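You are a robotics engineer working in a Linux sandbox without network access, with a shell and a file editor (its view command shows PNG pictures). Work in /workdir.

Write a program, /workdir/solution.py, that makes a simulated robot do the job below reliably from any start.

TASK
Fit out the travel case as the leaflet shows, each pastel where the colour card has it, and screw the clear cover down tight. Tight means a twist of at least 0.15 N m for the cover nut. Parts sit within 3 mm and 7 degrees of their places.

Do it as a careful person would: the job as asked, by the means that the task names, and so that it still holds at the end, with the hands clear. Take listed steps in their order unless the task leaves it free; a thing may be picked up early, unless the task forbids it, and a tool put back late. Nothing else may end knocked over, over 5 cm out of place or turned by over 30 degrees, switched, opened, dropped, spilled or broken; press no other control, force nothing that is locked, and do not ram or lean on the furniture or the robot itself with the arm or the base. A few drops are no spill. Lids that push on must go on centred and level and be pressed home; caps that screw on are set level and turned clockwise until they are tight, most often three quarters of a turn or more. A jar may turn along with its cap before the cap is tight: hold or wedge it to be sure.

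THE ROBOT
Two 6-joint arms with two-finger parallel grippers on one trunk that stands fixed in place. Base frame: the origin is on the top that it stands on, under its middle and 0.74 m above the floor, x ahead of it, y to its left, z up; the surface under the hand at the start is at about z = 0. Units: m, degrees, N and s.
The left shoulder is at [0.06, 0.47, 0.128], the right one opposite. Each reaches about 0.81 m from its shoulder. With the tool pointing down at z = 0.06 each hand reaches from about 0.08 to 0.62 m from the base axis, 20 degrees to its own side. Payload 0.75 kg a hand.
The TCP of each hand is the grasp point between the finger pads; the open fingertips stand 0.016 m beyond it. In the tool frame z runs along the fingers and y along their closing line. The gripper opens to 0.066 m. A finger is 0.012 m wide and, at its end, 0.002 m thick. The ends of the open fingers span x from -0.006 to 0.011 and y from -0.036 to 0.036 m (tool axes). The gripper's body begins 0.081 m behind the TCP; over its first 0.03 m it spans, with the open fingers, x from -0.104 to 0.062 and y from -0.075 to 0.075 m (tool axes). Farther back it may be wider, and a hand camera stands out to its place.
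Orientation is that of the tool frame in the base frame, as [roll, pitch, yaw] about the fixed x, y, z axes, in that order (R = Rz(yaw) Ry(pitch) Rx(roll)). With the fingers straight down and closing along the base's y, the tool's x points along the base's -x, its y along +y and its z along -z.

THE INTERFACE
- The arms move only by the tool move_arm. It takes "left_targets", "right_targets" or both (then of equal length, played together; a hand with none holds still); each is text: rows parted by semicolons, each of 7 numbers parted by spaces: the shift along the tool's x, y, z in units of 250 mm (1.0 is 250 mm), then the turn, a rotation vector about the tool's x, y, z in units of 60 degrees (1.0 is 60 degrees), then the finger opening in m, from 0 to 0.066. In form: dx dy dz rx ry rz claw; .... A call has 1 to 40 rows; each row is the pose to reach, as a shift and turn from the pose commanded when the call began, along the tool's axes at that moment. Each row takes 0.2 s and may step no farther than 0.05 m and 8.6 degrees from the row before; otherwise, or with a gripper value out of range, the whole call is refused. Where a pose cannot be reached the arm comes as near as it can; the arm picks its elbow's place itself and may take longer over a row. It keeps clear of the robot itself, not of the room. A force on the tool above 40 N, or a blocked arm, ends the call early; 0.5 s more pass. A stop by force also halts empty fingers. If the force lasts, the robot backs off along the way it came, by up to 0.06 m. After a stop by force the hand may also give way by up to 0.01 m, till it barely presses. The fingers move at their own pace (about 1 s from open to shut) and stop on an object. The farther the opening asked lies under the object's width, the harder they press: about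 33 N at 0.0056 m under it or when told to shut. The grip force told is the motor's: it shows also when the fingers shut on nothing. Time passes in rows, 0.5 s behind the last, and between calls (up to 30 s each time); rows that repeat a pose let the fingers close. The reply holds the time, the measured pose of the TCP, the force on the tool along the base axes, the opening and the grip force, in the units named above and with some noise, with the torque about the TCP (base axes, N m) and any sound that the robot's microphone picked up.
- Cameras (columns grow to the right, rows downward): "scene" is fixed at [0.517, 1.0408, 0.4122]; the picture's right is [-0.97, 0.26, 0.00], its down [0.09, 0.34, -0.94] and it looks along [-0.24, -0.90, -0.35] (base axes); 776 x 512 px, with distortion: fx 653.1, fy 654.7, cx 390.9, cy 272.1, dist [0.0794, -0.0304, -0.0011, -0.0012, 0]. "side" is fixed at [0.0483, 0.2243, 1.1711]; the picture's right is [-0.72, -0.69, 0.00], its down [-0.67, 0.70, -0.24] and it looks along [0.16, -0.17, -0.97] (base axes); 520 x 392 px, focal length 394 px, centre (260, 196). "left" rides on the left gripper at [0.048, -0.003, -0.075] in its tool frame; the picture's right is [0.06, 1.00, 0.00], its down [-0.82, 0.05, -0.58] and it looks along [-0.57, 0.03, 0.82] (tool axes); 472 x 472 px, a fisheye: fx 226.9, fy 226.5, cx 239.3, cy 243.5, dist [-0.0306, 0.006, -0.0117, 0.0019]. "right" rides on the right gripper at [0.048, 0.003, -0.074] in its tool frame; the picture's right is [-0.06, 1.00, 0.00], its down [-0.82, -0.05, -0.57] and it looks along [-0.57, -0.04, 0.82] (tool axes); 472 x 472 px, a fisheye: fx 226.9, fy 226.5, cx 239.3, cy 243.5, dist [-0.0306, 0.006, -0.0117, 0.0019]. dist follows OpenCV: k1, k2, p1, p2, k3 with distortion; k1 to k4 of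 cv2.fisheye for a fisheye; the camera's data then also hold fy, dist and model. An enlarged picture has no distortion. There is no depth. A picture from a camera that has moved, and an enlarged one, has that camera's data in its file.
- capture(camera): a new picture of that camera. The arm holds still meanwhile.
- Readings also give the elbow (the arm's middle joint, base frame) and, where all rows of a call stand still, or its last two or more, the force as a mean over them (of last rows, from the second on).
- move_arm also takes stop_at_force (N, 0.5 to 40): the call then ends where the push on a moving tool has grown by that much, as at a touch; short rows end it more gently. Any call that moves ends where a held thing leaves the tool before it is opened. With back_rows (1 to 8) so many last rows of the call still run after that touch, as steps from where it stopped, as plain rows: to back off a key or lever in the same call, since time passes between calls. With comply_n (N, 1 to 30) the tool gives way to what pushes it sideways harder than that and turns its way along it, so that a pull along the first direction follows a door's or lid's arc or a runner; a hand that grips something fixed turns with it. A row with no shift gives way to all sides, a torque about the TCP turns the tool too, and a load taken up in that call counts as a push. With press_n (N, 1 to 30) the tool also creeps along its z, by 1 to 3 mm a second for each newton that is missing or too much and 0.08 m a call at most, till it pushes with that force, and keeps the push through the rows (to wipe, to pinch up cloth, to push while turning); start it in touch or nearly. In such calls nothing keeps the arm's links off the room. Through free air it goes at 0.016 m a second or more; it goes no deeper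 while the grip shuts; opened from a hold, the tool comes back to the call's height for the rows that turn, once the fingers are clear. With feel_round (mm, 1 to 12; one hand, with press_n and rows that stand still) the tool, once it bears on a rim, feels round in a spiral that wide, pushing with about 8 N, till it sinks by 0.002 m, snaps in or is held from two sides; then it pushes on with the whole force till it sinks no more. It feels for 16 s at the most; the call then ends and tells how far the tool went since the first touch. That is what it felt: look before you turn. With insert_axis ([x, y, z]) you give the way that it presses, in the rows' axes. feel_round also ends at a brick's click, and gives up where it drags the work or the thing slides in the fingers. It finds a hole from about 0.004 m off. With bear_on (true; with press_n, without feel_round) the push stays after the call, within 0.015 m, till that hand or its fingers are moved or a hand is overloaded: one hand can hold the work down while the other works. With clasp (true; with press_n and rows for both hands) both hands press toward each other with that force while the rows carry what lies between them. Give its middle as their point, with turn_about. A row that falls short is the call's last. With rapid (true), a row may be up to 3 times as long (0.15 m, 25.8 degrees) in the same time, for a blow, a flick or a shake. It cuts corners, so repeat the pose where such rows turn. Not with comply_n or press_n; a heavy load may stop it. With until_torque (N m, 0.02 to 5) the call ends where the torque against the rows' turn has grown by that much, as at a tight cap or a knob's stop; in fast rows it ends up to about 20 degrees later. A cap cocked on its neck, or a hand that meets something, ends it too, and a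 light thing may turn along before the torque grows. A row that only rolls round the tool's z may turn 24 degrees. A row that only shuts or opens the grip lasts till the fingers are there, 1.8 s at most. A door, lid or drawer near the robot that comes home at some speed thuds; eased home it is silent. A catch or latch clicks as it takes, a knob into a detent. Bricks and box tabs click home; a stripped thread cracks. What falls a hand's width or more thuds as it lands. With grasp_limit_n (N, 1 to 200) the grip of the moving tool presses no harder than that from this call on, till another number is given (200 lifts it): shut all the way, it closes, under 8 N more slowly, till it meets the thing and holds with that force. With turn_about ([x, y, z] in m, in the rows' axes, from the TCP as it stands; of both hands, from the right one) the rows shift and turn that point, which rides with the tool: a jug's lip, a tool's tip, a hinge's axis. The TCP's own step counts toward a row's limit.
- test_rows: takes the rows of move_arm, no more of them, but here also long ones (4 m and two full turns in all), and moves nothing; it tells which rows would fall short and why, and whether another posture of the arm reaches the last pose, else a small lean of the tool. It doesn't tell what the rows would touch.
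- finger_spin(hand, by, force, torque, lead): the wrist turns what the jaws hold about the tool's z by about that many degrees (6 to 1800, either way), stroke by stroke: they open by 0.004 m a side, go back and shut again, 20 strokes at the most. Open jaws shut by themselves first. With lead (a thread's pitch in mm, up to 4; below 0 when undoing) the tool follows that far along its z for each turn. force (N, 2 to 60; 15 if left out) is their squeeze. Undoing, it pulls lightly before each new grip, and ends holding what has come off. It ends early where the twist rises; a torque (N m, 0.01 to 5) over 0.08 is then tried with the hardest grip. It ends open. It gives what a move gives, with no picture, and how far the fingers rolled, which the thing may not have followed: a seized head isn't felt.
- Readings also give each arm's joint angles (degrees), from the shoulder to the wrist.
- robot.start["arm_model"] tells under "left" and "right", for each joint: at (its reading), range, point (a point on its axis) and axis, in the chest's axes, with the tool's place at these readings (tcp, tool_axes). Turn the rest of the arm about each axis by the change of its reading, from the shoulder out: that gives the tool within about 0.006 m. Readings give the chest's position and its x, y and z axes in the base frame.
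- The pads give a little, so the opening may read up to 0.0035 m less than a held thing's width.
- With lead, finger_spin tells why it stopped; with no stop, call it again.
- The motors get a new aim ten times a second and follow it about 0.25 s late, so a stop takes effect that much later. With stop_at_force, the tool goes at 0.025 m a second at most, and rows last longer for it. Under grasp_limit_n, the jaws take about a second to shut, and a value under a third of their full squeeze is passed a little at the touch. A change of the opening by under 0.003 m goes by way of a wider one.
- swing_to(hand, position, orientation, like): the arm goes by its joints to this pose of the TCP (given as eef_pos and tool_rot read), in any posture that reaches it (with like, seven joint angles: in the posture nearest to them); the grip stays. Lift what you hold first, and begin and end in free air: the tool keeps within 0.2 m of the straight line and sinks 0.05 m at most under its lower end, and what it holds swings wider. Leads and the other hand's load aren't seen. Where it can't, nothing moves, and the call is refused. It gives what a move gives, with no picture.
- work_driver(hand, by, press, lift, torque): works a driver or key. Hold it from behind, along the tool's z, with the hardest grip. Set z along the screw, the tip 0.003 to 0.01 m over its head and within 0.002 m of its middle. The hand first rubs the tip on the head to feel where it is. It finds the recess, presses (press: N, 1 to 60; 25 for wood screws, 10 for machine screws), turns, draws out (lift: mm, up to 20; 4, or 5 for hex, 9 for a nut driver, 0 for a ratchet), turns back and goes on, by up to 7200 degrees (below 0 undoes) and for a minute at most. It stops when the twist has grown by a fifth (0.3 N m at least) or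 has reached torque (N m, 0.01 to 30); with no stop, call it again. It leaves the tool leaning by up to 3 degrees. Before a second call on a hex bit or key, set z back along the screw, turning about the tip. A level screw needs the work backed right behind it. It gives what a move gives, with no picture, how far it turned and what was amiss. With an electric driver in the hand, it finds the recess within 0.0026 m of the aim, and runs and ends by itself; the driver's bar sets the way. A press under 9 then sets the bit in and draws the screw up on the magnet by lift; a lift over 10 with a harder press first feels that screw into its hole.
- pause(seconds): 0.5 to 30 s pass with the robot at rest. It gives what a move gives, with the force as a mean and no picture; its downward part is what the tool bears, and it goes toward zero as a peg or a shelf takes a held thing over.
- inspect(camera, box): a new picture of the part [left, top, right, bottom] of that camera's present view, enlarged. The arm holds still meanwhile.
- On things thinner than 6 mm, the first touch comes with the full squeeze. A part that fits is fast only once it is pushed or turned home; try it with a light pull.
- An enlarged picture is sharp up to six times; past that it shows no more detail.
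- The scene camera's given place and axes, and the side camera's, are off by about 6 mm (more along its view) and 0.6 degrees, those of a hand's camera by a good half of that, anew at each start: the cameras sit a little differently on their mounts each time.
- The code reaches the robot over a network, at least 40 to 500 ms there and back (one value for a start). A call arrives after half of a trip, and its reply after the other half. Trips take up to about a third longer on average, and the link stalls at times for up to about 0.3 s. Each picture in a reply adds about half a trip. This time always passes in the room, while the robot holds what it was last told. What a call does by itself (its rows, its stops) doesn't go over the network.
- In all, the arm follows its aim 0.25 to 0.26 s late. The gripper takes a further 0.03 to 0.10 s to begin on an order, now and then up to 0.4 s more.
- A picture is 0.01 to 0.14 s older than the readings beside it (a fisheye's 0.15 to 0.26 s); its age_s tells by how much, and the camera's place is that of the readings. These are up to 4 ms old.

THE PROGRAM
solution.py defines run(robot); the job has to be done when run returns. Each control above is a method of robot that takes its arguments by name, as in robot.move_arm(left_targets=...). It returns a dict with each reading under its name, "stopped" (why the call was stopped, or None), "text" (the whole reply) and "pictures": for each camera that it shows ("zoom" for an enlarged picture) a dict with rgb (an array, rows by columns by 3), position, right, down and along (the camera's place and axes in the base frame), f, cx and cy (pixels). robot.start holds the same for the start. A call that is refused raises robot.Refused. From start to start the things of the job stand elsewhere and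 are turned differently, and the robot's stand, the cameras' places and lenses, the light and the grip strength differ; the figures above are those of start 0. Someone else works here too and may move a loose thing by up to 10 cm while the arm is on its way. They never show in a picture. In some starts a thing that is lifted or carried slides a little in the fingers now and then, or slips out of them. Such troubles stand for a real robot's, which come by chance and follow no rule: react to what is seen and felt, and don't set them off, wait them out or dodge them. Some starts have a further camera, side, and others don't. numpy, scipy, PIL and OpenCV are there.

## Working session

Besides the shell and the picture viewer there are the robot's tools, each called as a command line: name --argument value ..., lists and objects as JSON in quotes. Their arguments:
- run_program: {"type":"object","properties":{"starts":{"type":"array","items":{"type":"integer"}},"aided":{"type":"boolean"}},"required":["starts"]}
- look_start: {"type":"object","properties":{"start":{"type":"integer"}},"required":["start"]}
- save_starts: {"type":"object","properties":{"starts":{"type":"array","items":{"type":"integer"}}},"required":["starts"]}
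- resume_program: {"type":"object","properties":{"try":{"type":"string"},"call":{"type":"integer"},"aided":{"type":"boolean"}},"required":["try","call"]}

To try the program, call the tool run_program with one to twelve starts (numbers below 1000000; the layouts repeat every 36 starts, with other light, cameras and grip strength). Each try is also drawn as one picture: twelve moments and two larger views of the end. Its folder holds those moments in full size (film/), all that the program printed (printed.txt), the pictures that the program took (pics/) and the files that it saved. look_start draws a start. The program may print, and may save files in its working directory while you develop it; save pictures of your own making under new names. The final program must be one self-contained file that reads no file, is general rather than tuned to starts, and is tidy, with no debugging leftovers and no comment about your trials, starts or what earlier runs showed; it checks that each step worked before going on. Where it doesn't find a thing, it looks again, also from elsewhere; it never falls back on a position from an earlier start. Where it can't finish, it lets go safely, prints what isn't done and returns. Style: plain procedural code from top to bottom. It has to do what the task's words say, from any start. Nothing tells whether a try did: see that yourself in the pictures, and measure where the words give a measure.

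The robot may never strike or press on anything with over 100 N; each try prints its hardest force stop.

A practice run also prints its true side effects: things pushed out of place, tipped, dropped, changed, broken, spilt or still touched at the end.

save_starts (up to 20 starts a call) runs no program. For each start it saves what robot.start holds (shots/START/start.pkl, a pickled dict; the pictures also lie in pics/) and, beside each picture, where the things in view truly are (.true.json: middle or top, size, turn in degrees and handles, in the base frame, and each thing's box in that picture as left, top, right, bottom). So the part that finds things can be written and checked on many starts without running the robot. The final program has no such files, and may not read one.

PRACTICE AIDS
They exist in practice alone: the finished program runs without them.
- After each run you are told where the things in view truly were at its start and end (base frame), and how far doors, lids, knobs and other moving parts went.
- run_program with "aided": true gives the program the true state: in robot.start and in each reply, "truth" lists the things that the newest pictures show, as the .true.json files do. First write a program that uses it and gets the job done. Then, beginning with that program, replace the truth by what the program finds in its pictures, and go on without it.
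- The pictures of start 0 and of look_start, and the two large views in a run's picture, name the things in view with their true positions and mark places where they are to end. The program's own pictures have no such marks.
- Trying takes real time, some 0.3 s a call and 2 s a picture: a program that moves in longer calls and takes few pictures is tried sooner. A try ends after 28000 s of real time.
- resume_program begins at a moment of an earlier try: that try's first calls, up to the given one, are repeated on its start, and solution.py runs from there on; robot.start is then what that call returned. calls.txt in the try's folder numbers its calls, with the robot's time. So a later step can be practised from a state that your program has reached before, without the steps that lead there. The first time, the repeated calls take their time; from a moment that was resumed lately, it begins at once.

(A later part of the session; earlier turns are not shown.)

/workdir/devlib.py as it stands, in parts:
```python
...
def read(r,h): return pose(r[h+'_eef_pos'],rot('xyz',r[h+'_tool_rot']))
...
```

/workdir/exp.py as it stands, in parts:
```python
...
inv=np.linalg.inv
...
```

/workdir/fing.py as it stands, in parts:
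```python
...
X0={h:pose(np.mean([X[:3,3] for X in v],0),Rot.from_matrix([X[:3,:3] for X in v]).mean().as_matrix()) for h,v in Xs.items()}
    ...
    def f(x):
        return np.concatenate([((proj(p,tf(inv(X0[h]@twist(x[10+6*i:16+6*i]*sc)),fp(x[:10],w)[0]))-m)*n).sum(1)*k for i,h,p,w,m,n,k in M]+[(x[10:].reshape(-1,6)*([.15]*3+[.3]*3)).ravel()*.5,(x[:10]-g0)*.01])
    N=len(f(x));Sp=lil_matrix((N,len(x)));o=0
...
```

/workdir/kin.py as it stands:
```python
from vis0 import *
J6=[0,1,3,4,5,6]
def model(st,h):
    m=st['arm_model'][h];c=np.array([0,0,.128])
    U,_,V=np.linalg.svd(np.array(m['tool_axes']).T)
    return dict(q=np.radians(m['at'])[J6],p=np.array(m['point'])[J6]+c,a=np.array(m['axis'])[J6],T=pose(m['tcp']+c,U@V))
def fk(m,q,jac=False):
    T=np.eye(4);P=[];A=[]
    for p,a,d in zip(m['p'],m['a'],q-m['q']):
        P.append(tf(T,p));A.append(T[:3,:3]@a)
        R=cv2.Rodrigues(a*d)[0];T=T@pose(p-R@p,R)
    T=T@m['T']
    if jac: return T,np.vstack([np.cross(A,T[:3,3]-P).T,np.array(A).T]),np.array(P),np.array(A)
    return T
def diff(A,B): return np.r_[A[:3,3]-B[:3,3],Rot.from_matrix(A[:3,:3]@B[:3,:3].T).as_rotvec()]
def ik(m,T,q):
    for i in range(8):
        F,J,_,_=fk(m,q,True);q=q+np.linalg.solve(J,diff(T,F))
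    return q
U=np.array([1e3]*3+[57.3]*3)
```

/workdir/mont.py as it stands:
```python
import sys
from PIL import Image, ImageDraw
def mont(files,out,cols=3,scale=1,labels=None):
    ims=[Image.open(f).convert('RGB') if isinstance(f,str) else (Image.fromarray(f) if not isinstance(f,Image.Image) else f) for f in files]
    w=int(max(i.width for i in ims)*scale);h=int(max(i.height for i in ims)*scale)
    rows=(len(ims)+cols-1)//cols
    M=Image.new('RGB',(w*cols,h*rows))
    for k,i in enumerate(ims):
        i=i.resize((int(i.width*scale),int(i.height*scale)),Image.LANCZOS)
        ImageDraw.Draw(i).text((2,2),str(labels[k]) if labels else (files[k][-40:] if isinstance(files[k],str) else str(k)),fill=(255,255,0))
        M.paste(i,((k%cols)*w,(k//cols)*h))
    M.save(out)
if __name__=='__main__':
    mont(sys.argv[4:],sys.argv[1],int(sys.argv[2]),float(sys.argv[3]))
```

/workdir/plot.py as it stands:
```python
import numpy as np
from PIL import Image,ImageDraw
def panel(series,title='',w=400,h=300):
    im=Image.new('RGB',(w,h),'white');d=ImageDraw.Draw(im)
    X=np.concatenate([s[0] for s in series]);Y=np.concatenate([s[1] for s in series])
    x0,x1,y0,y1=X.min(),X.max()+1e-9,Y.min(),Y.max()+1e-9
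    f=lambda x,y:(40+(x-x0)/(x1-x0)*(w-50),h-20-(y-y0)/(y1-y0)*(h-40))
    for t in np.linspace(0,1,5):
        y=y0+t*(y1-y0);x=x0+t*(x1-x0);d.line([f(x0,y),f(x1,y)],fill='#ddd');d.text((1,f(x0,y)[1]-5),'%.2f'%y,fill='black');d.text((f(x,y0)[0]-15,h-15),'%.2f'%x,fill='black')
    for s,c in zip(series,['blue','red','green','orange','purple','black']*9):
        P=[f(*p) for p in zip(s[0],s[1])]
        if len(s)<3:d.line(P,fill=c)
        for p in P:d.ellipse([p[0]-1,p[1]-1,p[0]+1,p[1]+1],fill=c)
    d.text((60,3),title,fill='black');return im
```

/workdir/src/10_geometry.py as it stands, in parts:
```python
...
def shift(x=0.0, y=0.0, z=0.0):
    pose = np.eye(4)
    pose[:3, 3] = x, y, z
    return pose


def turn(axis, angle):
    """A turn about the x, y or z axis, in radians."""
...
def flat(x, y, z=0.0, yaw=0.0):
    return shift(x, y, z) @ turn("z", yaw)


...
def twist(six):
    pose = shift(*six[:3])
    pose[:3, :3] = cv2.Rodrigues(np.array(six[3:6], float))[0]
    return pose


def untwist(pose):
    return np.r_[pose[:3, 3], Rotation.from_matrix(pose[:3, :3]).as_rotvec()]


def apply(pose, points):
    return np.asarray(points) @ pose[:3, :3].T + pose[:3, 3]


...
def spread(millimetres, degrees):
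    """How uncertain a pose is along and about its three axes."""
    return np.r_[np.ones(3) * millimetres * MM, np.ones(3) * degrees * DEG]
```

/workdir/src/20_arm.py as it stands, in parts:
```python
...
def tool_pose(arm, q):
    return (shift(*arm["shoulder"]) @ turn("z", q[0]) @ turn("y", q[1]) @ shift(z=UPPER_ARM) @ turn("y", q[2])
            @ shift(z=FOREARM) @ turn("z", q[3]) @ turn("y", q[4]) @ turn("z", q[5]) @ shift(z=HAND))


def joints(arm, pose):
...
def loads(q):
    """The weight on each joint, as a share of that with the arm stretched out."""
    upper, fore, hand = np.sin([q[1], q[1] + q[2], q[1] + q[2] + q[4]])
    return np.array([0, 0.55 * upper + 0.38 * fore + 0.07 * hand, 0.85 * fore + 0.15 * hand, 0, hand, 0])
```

View /workdir/v/a.png

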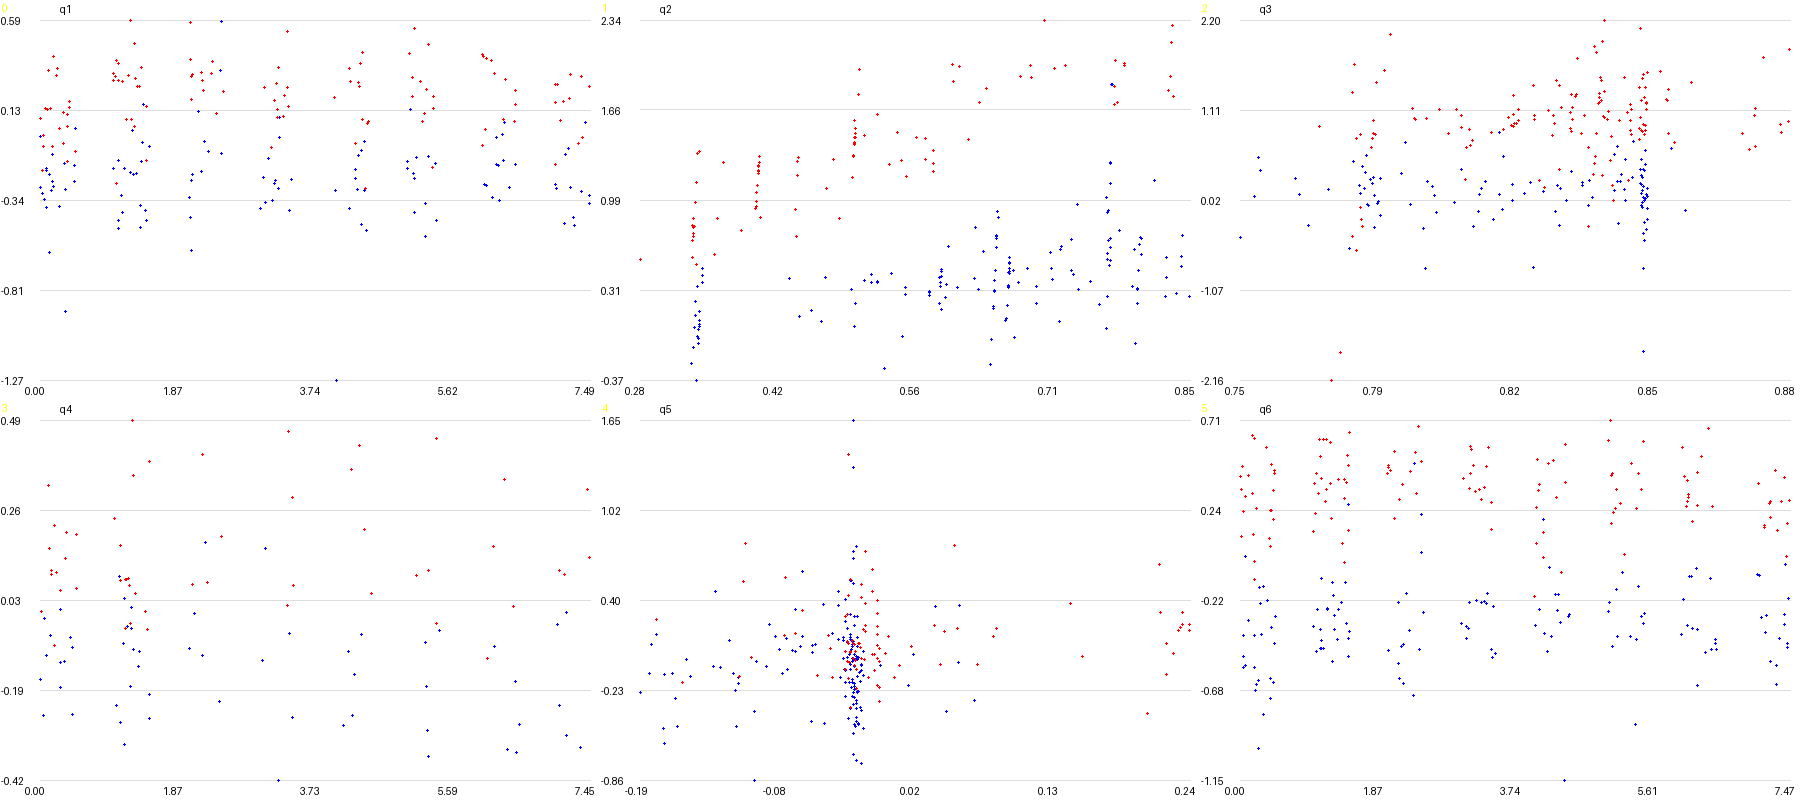

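```bash
cd /workdir && cat > src/40_vision.py <<'E'
# ---------------------------------------------------------------- fitting known shapes to pictures
# A view is a picture with its lens, its camera pose and, as "free", each pixel's distance from what hides the scene.
# Edges are rows of a point and its direction. Boxes are rows of x, x, y, y, z, z and a number for the material.

def project(view, points):
    """The pixels of points in the base frame."""
    x, y, z = np.moveaxis(apply(inv(view["camera"]), points), -1, 0)
    if view.get("model") == "fisheye":
        radius = np.hypot(x, y) + 1e-12
        angle = np.minimum(np.arctan2(radius, z), 1.45)
        scale = angle * np.polyval([*view["dist"][::-1], 1], angle ** 2) / radius
    else:
        scale = 1 / np.maximum(z, 1e-3)
    return np.stack([view["f"] * x * scale + view["cx"], view.get("fy", view["f"]) * y * scale + view["cy"]], -1) - 0.5


def sample(image, pixels, method=cv2.INTER_LINEAR):
    grid = np.float32(pixels).reshape(len(pixels), -1, 2)
    return cv2.remap(image, grid, None, method).reshape(pixels.shape[:-1] + image.shape[2:])


def masked(view, bodies):
    """The view without what lies behind these convex bodies, each given by points on its edges."""
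    free = np.uint8(view["free"] > 0)
    for points in bodies:
        pixels = project(view, points)
        cv2.fillConvexPoly(free, cv2.convexHull(np.int32(np.clip(pixels, -2e4, 2e4).round())), 0)
    return {**view, "free": cv2.distanceTransform(free, cv2.DIST_L2, 3)}


def line_edges(start, end, count):
    along = np.subtract(end, start)
    points = start + along * ((np.arange(count) + 0.5) / count)[:, None]
    return np.c_[points, np.tile(along / norm(along), (count, 1))]


def ring_edges(radius, z, count):
    angle = np.arange(count) * 2 * np.pi / count
    return np.c_[radius * np.cos(angle), radius * np.sin(angle), z + 0 * angle, -np.sin(angle), np.cos(angle), 0 * angle]


def box_edges(boxes, step):
    """The ridges of a body built of boxes, and the seams between its materials, lifted just off the surface."""
    low, high, material = boxes[:, 0:6:2], boxes[:, 1:6:2], boxes[:, 6]
    found = []
    for box, axis, first, second in itertools.product(boxes[material > 0], range(3), (0, 1), (0, 1)):
        start, end = (box[np.roll([side, first, second], axis) + [0, 2, 4]] for side in (0, 1))
        edges = line_edges(start, end, max(1, round(norm(end - start) / step)))
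        around = np.roll([[0, 1, 1], [0, 1, -1], [0, -1, -1], [0, -1, 1]], axis, 1) * 1e-6
        probes = edges[:, None, None, :3] + around[:, None]
        inside = ((probes > low) & (probes < high)).all(3)
        solid = inside.any(2)
        kinds = np.ma.array(material[inside.argmax(2)], mask=~solid)
        keep = (solid.sum(1) == 1) | (solid.sum(1) < 4) & np.ma.filled(kinds.min(1) != kinds.max(1), False)
        edges[:, :3] += ~solid @ around
        found.append(edges[keep])
    return np.concatenate(found)


def unhidden(edges, boxes, eye):
    points = edges[:, None, :3]
    ray = eye - points + 1e-12
    near, far = (boxes[:, 0:6:2] - points) / ray, (boxes[:, 1:6:2] - points) / ray
    enter, leave = np.minimum(near, far).max(2), np.maximum(near, far).min(2)
    return edges[~((enter < leave) & (leave > 0) & (enter < 1)).any(1)]


def eye_in(view, pose):
    return (inv(pose) @ view["camera"])[:3, 3]


def edge_profiles(view, edges, pose, reach):
    """For each edge point in sight, the colour gradient across the edge at every half pixel within reach, and
    how far the edge moves across itself as the pose changes."""
    pixels = project(view, apply(pose, edges[:, :3]))
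    seen = sample(view["free"], pixels) > 2.5
    if seen.sum() < 6:
        return np.zeros((0, 4 * reach + 1, 3)), np.zeros((0, 6)), seen & False
    points, along, pixels = edges[seen, :3], edges[seen, 3:], pixels[seen]
    moved = (project(view, apply(pose, points[:, None] + 1e-5 * np.eye(3))) - pixels[:, None]) / 1e-5
    tangent = np.einsum("nk,nkj->nj", along, moved)
    tangent /= norm(tangent, axis=1)[:, None] + 1e-9
    normal = tangent[:, ::-1] * [-1, 1]
    by_shift = np.einsum("nkj,nj->nk", moved, normal)
    across = pixels[:, None] + normal[:, None] * np.arange(-reach - 0.5, reach + 0.6, 0.5)[:, None]
    colours = sum(sample(view["image"], across + side * tangent[:, None], cv2.INTER_CUBIC) for side in (-1.2, 0, 1.2)) / 3
    gradient = (colours[:, 2:] - colours[:, :-2]) * (sample(view["free"], across)[:, 1:-1, None] > 1.5)
    return gradient, np.c_[by_shift, np.cross(points, by_shift)], seen


def search_pose(views, shape, pose, doubt, reach):
    """The pose, within about the doubt, that lays most edges of the shape on edges of the pictures."""
    profiles = [edge_profiles(view, shape(eye_in(view, pose)), pose, reach)[:2] for view in views]
    gradient, jacobian = (np.concatenate(part) for part in zip(*profiles))
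    if not len(gradient):
        return pose
    skip = len(gradient) // 500 + 1
    strength, jacobian = norm(gradient[::skip], axis=2), jacobian[::skip] * doubt * 2
    strength = np.sqrt(strength + 4)
    strength -= strength.mean(1)[:, None]
    random = np.random.default_rng(0)
    stiffness = jacobian.T @ jacobian / len(jacobian)
    best = np.zeros((1, 6))
    for width in np.geomspace(1.5 * reach, 1, 6):
        scatter = inv(np.eye(6) + stiffness / width ** 2 * 3)
        tries = np.r_[best, best[random.integers(len(best), size=1200)] + random.multivariate_normal(np.zeros(6), scatter, 1200)]
        smooth = np.pad(ndimage.gaussian_filter1d(strength, width / 3, axis=1, mode="constant"), ((0, 0), (1, 1)))
        index = np.clip(np.rint(tries @ jacobian.T).astype(int) + 2 * reach + 1, 0, 4 * reach + 2)
        score = smooth[np.arange(len(smooth)), index].mean(1) - 0.01 * (tries ** 2).sum(1)
        best = tries[np.argsort(-score)[:40]]
    return pose @ twist(best[0] * doubt)


def fit_pose(views, shape, expected, doubt, searches=(), reaches=(3, 2, 2)):
    """Fit a shape, a function from the eye's place to the edges seen from there. Gives the pose, its covariance, the
    number of edge points in sight and the share of them that the pictures confirm."""
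    pose = expected
    for reach in searches:
        pose = search_pose(views, shape, pose, doubt, reach)
    shapes = [shape(eye_in(view, pose)) for view in views]
    for reach in reaches:
        profiles = [edge_profiles(view, edges, pose, reach)[:2] for view, edges in zip(views, shapes)]
        gradient, jacobian = (np.concatenate(part) for part in zip(*profiles))
        strength = norm(gradient, axis=2)
        before, here, after = strength[:, :-2], strength[:, 1:-1], strength[:, 2:]
        places = np.arange(-reach + 0.5, reach, 0.5)
        peaks = here * (here > before) * (here >= after)
        pick = np.arange(len(peaks)), (peaks * np.exp(-(places / reach) ** 2)).argmax(1)
        offset = (places + 0.25 * (before - after) / np.minimum(before - 2 * here + after, -1e-6))[pick]
        trust = np.clip((peaks[pick] - 1.5) / 8, 0, 1)
        offset = np.where(trust > 0, offset, reach)
        strayed, step = untwist(inv(expected) @ pose), np.zeros(6)
        for _ in range(6):
            weight = trust / (1 + ((offset - jacobian @ step) / (reach / 4)) ** 2)
            covariance = inv(jacobian.T @ (jacobian * weight[:, None]) + np.diag(doubt ** -2))
            step = covariance @ (jacobian.T @ (weight * offset) - strayed / doubt ** 2)
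        pose = pose @ twist(step)
    confirmed = (abs(offset - jacobian @ step) < 0.7) * np.minimum(4 * trust, 1)
    return {"pose": pose, "covariance": covariance, "count": len(offset), "share": confirmed.sum() / max(len(offset), 1)}
E
cat > src/50_shapes.py <<'E'
# ---------------------------------------------------------------- the shapes of the things, each about its foot's middle

BAY_Y = np.array([99.15, 33.05, -33.05, -99.15]) * MM
ROW_X = np.array([-34, 0, 34]) * MM
SLOT_Y = np.array([66.15, 0, -66.15]) * MM
STUD_Y = np.array([138.5, -138.5]) * MM
SLOT_FLOOR, POCKET_FLOOR, FOAM_TOP, CASE_TOP, STUD_TOP = np.array([7, 10, 16, 30, 48]) * MM


def boxes_mm(*rows):
    return np.array([[*sorted(row[0:2]), *sorted(row[2:4]), *row[4:]] for row in rows], float) * np.r_[[MM] * 6, 1]


def build_case():
    table, wood, foam, cradle = range(4)
    rows = [(-999, 999, -999, 999, -10, 0, table), (-68.5, 68.5, -147.5, 147.5, 0, 7, wood),
            (69.8, 81.6, -148.8, 148.8, 0, 10, cradle)]
    walls = (129.5, 69.25, 63.05, 3.1, -3.1, -63.05, -69.25, -129.5)
    ribs = (-59.5, -43.7, -24.3, -9.7, 9.7, 24.3, 43.7, 59.5)
    for side in (1, -1):
        rows += [(-68.5, 68.5, 129.5 * side, 147.5 * side, 7, 30, wood), (63.6 * side, 68.5 * side, -129.5, 129.5, 7, 30, wood),
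                 (-81.6, 81.6, 148.8 * side, 160.8 * side, 0, 10, cradle), (-81.6, -69.8, 119 * side, 148.8 * side, 0, 10, cradle)]
        rows += [(59.5 * side, 63.6 * side, *walls[k:k + 2], 7, 30, wood) for k in (0, 2, 4, 6)]
    for y, left, right in zip(BAY_Y / MM, walls[::2], walls[1::2]):
        rows += [(-59.5, 59.5, left, y + 23.7, 7, 16, foam), (-59.5, 59.5, y - 23.7, right, 7, 16, foam),
                 (-59.5, 59.5, y - 23.7, y + 23.7, 7, 10, foam)]
        rows += [(*ribs[k:k + 2], y - 23.7, y + 23.7, 10, 16, foam) for k in (0, 2, 4, 6)]
    return boxes_mm(*rows)


CASE_BOXES = build_case()
CASE_EDGES = box_edges(CASE_BOXES, 4 * MM)
E
cat > lib.py <<'E'
import pickle,sys,glob,time,os
sys.path.insert(0,'/workdir')
for _f in sorted(glob.glob('/workdir/src/*.py')): exec(compile(open(_f).read(),_f,'exec'))
from plot import panel
from mont import mont
np.set_printoptions(precision=2,suppress=True,linewidth=200)
U=np.array([1e3]*3+[180/np.pi]*3)
def overlay(view,items,z=2,crop=None):
    im=cv2.resize(view['rgb'],None,fx=z,fy=z,interpolation=cv2.INTER_CUBIC)
    fr=cv2.resize(view['free'],None,fx=z,fy=z)>0.5
    im[fr^ndimage.binary_erosion(fr)]=(255,0,255)
    for (pts),c in zip(items,[(0,255,0),(255,0,0),(0,255,255),(255,255,0)]*20):
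        for u in (project(view,pts)+.5)*z:
            if 0<=u[0]<im.shape[1] and 0<=u[1]<im.shape[0]: im[int(u[1]),int(u[0])]=c
    if crop is not None:
        c=(project(view,np.array([crop[0]]))[0]+.5)*z;return cv2.getRectSubPix(im,(crop[1],crop[1]),(float(int(c[0]))+.5,float(int(c[1]))+.5))
    return im
def shp(view,shape,pose): return apply(pose,shape(eye_in(view,pose))[:,:3])
def rd(r,h):
    T=shift(*r[h+'_eef_pos']);T[:3,:3]=Rotation.from_euler('xyz',r[h+'_tool_rot'],degrees=True).as_matrix();return T
E
sed -i 's/(\[.15\]\*3+\[.3\]\*3)).ravel()\*.5/(np.array([.3,.3,.2,2.5,2.5,2.5]))).ravel()*.6/' fing.py && cat >> fing.py <<'E'
pickle.dump({(s,h):X0[h]@twist(x[10+6*i:16+6*i]*sc) for i,(s,h,v) in enumerate(sets)},open('mounts.pkl','wb'))
print(np.sort(abs(x[10:].reshape(-1,6)),0)[[10,36,60,69,70,71]])
E
time python3 fing.py
```

```text
left [ 47.96  -3.   -74.88] [-35.09   0.01  86.58] [0.74 0.59 0.43 0.06 0.05 0.07]
right [ 48.01   3.05 -74.6 ] [-35.1    0.    93.44] [0.81 0.79 0.16 0.07 0.04 0.06]
14 0.24986695257933997 [ 10.9    0.99  17.16  16.37   0.15  27.52  -8.51   0.58 -23.74   4.69] [-0.22 -4.49  8.75  0.1   0.09  0.08] [2.32 1.77 4.82 0.55 1.19 0.82]
10 0.13186599962676093 [  8.35   1.08  14.64  12.85   0.03  18.16  -2.9    0.29 -17.34   4.23] [ 0.05 -0.19 -0.38  0.   -0.08  0.11] [2.41 2.85 6.24 0.32 0.59 0.88]
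6 0.10830972861681216 [  8.52   0.22  14.6   13.23   0.04  17.5   -2.89   0.14 -17.54   4.15] [-0.09  0.03 -0.37  0.02 -0.01  0.04] [2.09 2.67 6.1  0.26 0.4  0.71]
3 0.08759045227620828 [  8.45   0.23  14.51  13.32   0.03  17.39  -2.82   0.11 -17.67   4.21] [-0.12  0.02 -0.34  0.01  0.    0.02] [1.95 2.51 5.78 0.19 0.26 0.56]
2 0.07622071167932024 [  8.37   0.23  14.39  13.4    0.01  17.22  -2.75   0.08 -17.78   4.26] [-0.1   0.   -0.17  0.   -0.01  0.04] [1.9  2.38 5.45 0.14 0.19 0.38]
1 left [ 0.67 -2.53  1.69  0.17  0.52  0.38]
1 right [-0.87 -0.95  4.57  0.03  0.02  0.58]
2 left [ 1.81  0.46  1.86 -0.35  0.24 -0.11]
2 right [-0.14  0.44  1.52  0.16  0.02 -0.23]
[[ 0.45  0.41  0.82  0.03  0.02  0.04]
 [ 1.3   1.68  2.8   0.1   0.12  0.19]
 [ 2.59  3.14  5.77  0.2   0.28  0.42]
 [ 4.46  5.93 12.52  0.32  0.37  0.77]
 [ 4.46  6.66 14.6   0.35  0.39  1.36]
 [ 4.53  7.09 26.95  0.4   0.52  1.59]]
real	0m22.018s
user	0m25.166s
sys	0m0.698s
```

```bash
cd /workdir && cat >> src/20_arm.py <<'E'


def true_pose(arm, reading):
    """Where the tool really is when the motors read this pose."""
    q = joints(arm, reading)
    errors = arm["errors"]
    return shift(*errors[12:15]) @ tool_pose(arm, q + errors[:6] + errors[6:12] * loads(q))


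def reading_for(arm, pose):
    """What the motors read when the tool really is at this pose."""
    errors = arm["errors"]
    q = joints(arm, shift(*-errors[12:15]) @ pose) - errors[:6]
    return tool_pose(arm, q - errors[6:12] * loads(q))


def camera_mount(arm):
    return twist(arm["errors"][15:]) @ arm["mount"]


def new_arm(name):
    """Its errors are six joint offsets, six bends under load, the shift of its base and six of the camera's mount."""
    side = 1 if name == "left" else -1
    return {"name": name, "side": side, "shoulder": np.array([0.06, 0.47 * side, 0.128]), "errors": np.zeros(21),
            "mount": flat(48 * MM, -3 * MM * side, -74.7 * MM, (90 - 3.43 * side) * DEG) @ turn("x", -35.1 * DEG),
            "sightings": []}
E
cat >> src/50_shapes.py <<'E'


def finger_points(opening, side, *points):
    return (np.array(points) * MM + [0, opening / 2, 0]) * [1, side, 1]


FG = [9.7, 0.23, 15.7, 13.4, 0, 15.6, -1.6, 0.08, -16.6, 4.26]
def finger_edges(opening):
    """The outline of both fingers as the hand camera sees it, in the tool's frame."""
    g = FG
    lines = (((g[0], g[1], 16), (g[2], g[3], -14), 30), ((7, g[4], g[5]), (0, g[4], g[5]), 8), ((g[6], g[7], 16), (g[8], g[9], -26), 40))
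    return np.concatenate([line_edges(*finger_points(opening, side, start, end), count)[1:]
                           for side in (1, -1) for start, end, count in lines])


def finger_bodies(opening):
    """Convex pieces that cover the fingers in the hand camera's picture, in the tool's frame."""
    pieces = (((10, -0.3, 17), (-1.8, -0.3, 17), (-30, 5, -62), (16.5, 14, -14)),
              ((17, 10, -21), (17, 90, -21), (-30, 90, -62), (-30, 5, -62)))
    return [finger_points(opening, side, *piece) for side in (1, -1) for piece in pieces]
E
cat > /tmp/a.py <<'E'
from lib import *
def mkview(p,arm,reading,opening):
    rgb=np.ascontiguousarray(p['rgb']);tool=true_pose(arm,reading)
    free=np.zeros(rgb.shape[:2],np.uint8);cv2.circle(free,(int(p['cx']),int(p['cy'])),236,1,-1);free[410:]=0;free[:,-2:]=0
    v={**p,'rgb':rgb,'image':cv2.GaussianBlur(np.float32(rgb),(0,0),.6),'camera':tool@camera_mount(arm),'free':free,'reading':reading,'tool':tool,'opening':opening}
    return v
FI={}
for s in (1,2,8,15,18,31,34,9):
    L=pickle.load(open(f'runs/{"006" if s<3 else "011"}_start{s}/log.pkl','rb'))
    for h in('left','right'):
        P=[l for l in L if l[0]=='pic' and l[1]==h and l[2].get('model')=='fisheye']
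        FI[s,h]=[(l[2],rd(l[3],h),l[3][h+'_grip_width']) for l in P]
pickle.dump(FI,open('FI.pkl','wb'))
I=[]
for (s,h),P in FI.items():
    arm=new_arm(h);V=[mkview(p,arm,r,o) for p,r,o in P[:6]]
    v={**V[0],'image':np.mean([v['image'] for v in V],0),'camera':arm['mount']};v['rgb']=np.uint8(v['image'])
    sh=lambda e:finger_edges(.066);t=time.time()
    f=fit_pose([v],sh,np.eye(4),spread(4,.5),(30,8));print(s,h,untwist(inv(f['pose']))*U,f['count'],round(f['share'],2),np.sqrt(np.diag(f['covariance']))*U,round(time.time()-t,2))
    v['camera']=inv(f['pose'])@arm['mount'];v=masked(v,finger_bodies(.066))
    if s in(9,15,18):I.append(overlay(v,[sh(0)[:,:3]])[300:850])
mont(I,'v/a.png',2)
E
PYTHONPATH=. python3 /tmp/a.py
```

```text
Traceback (most recent call last):
  File "/tmp/a.py", line 1, in <module>
    from lib import *
  File "/workdir/lib.py", line 3, in <module>
    for _f in sorted(glob.glob('/workdir/src/*.py')): exec(compile(open(_f).read(),_f,'exec'))
                                                      ~~~~^^^^^^^^^^^^^^^^^^^^^^^^^^^^^^^^^^^^
  File "/workdir/src/00_head.py", line 8, in <module>
    import cv2
ModuleNotFoundError: No module named 'cv2'
```

View /workdir/v/a.png

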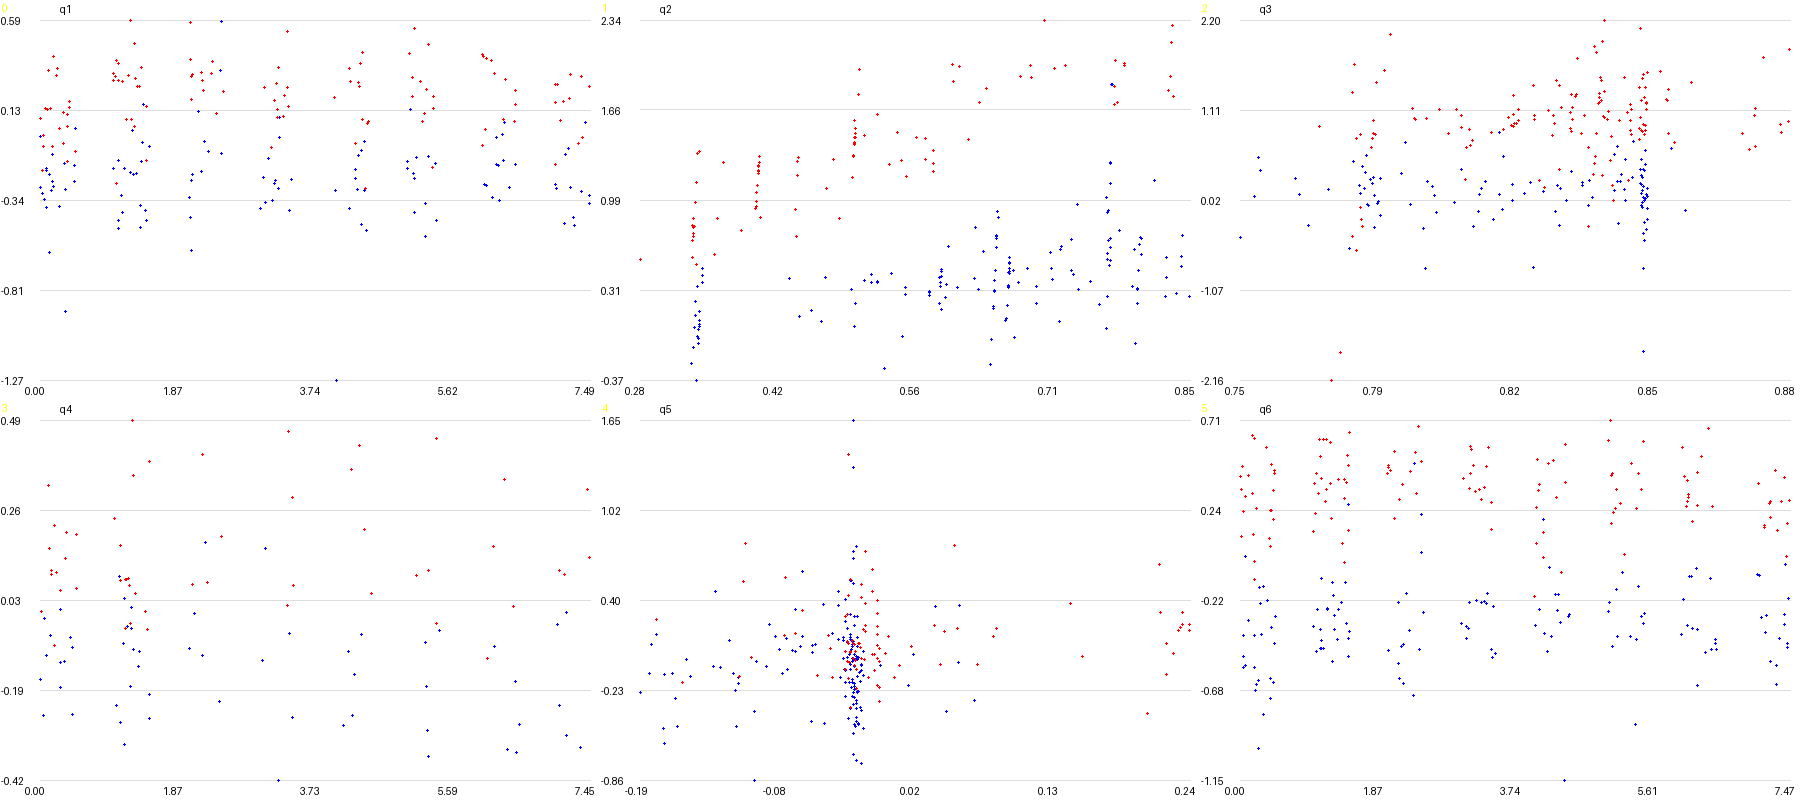

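```bash
cd /workdir && cp /tmp/a.py t1.py && python3 t1.py
```

```text
1 left [0. 0. 0. 0. 0. 0.] 0 0.0 [4.  4.  4.  0.5 0.5 0.5] 0.0
1 right [0. 0. 0. 0. 0. 0.] 0 0.0 [4.  4.  4.  0.5 0.5 0.5] 0.0
2 left [0. 0. 0. 0. 0. 0.] 0 0.0 [4.  4.  4.  0.5 0.5 0.5] 0.0
2 right [0. 0. 0. 0. 0. 0.] 0 0.0 [4.  4.  4.  0.5 0.5 0.5] 0.0
8 left [0. 0. 0. 0. 0. 0.] 0 0.0 [4.  4.  4.  0.5 0.5 0.5] 0.0
8 right [0. 0. 0. 0. 0. 0.] 0 0.0 [4.  4.  4.  0.5 0.5 0.5] 0.0
15 left [0. 0. 0. 0. 0. 0.] 0 0.0 [4.  4.  4.  0.5 0.5 0.5] 0.0
15 right [0. 0. 0. 0. 0. 0.] 0 0.0 [4.  4.  4.  0.5 0.5 0.5] 0.0
18 left [0. 0. 0. 0. 0. 0.] 0 0.0 [4.  4.  4.  0.5 0.5 0.5] 0.0
18 right [0. 0. 0. 0. 0. 0.] 0 0.0 [4.  4.  4.  0.5 0.5 0.5] 0.0
31 left [0. 0. 0. 0. 0. 0.] 0 0.0 [4.  4.  4.  0.5 0.5 0.5] 0.0
31 right [0. 0. 0. 0. 0. 0.] 0 0.0 [4.  4.  4.  0.5 0.5 0.5] 0.0
34 left [0. 0. 0. 0. 0. 0.] 0 0.0 [4.  4.  4.  0.5 0.5 0.5] 0.0
34 right [0. 0. 0. 0. 0. 0.] 0 0.0 [4.  4.  4.  0.5 0.5 0.5] 0.0
9 left [0. 0. 0. 0. 0. 0.] 0 0.0 [4.  4.  4.  0.5 0.5 0.5] 0.0
9 right [0. 0. 0. 0. 0. 0.] 0 0.0 [4.  4.  4.  0.5 0.5 0.5] 0.0
```

```bash
cd /workdir && sed -i 's/^    return v$/    return masked(v,[])/' t1.py && python3 t1.py
```

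```text
1 left [ 2.73  1.37  2.93 -0.55  0.24  0.06] 150 0.89 [0.09 0.1  0.25 0.27 0.27 0.19] 0.05
1 right [-0.48 -0.83  4.88 -0.35  0.    0.5 ] 150 0.91 [0.08 0.1  0.24 0.26 0.25 0.17] 0.05
2 left [-0.51  2.29  1.   -0.14 -0.27 -0.18] 150 0.91 [0.08 0.1  0.24 0.26 0.26 0.17] 0.05
2 right [ 0.32 -0.13  1.53  0.11  0.15 -0.2 ] 150 0.91 [0.08 0.1  0.25 0.26 0.26 0.17] 0.05
8 left [-2.17 -2.72  5.53  0.42  0.09 -0.29] 150 0.91 [0.07 0.09 0.23 0.25 0.24 0.16] 0.05
8 right [ 3.87  0.22 -0.02  0.15  0.1  -0.12] 150 0.91 [0.09 0.1  0.25 0.26 0.27 0.19] 0.05
15 left [ 0.4   2.64  4.   -0.33 -0.12 -0.15] 150 0.91 [0.08 0.1  0.23 0.26 0.25 0.17] 0.04
15 right [ 3.93  0.89  2.1  -0.01 -0.26  0.01] 150 0.91 [0.09 0.1  0.25 0.26 0.26 0.19] 0.05
18 left [ 2.57 -1.44  7.84  0.   -0.16 -0.51] 150 0.91 [0.08 0.1  0.23 0.26 0.25 0.19] 0.04
18 right [-1.14  1.87  0.39 -0.13 -0.12  0.06] 150 0.91 [0.08 0.09 0.25 0.26 0.26 0.16] 0.05
31 left [-1.99 -1.39  3.81 -0.22  0.19  0.01] 150 0.91 [0.08 0.09 0.24 0.26 0.25 0.16] 0.05
31 right [ 0.27  1.38  2.61 -0.03 -0.1   0.2 ] 150 0.91 [0.08 0.1  0.24 0.26 0.25 0.17] 0.05
34 left [ 2.36 -0.87 -2.75 -0.07 -0.03  0.02] 150 0.91 [0.09 0.1  0.26 0.26 0.27 0.18] 0.05
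34 right [ 0.86 -1.12  6.43  0.23  0.19  0.1 ] 150 0.91 [0.08 0.1  0.23 0.26 0.25 0.18] 0.05
9 left [-0.35  4.43 -0.33 -0.24 -0.18 -0.15] 150 0.91 [0.08 0.1  0.25 0.26 0.26 0.17] 0.05
9 right [ 0.77 -0.49  4.75 -0.3  -0.09  0.4 ] 150 0.91 [0.08 0.1  0.23 0.26 0.25 0.17] 0.05
```

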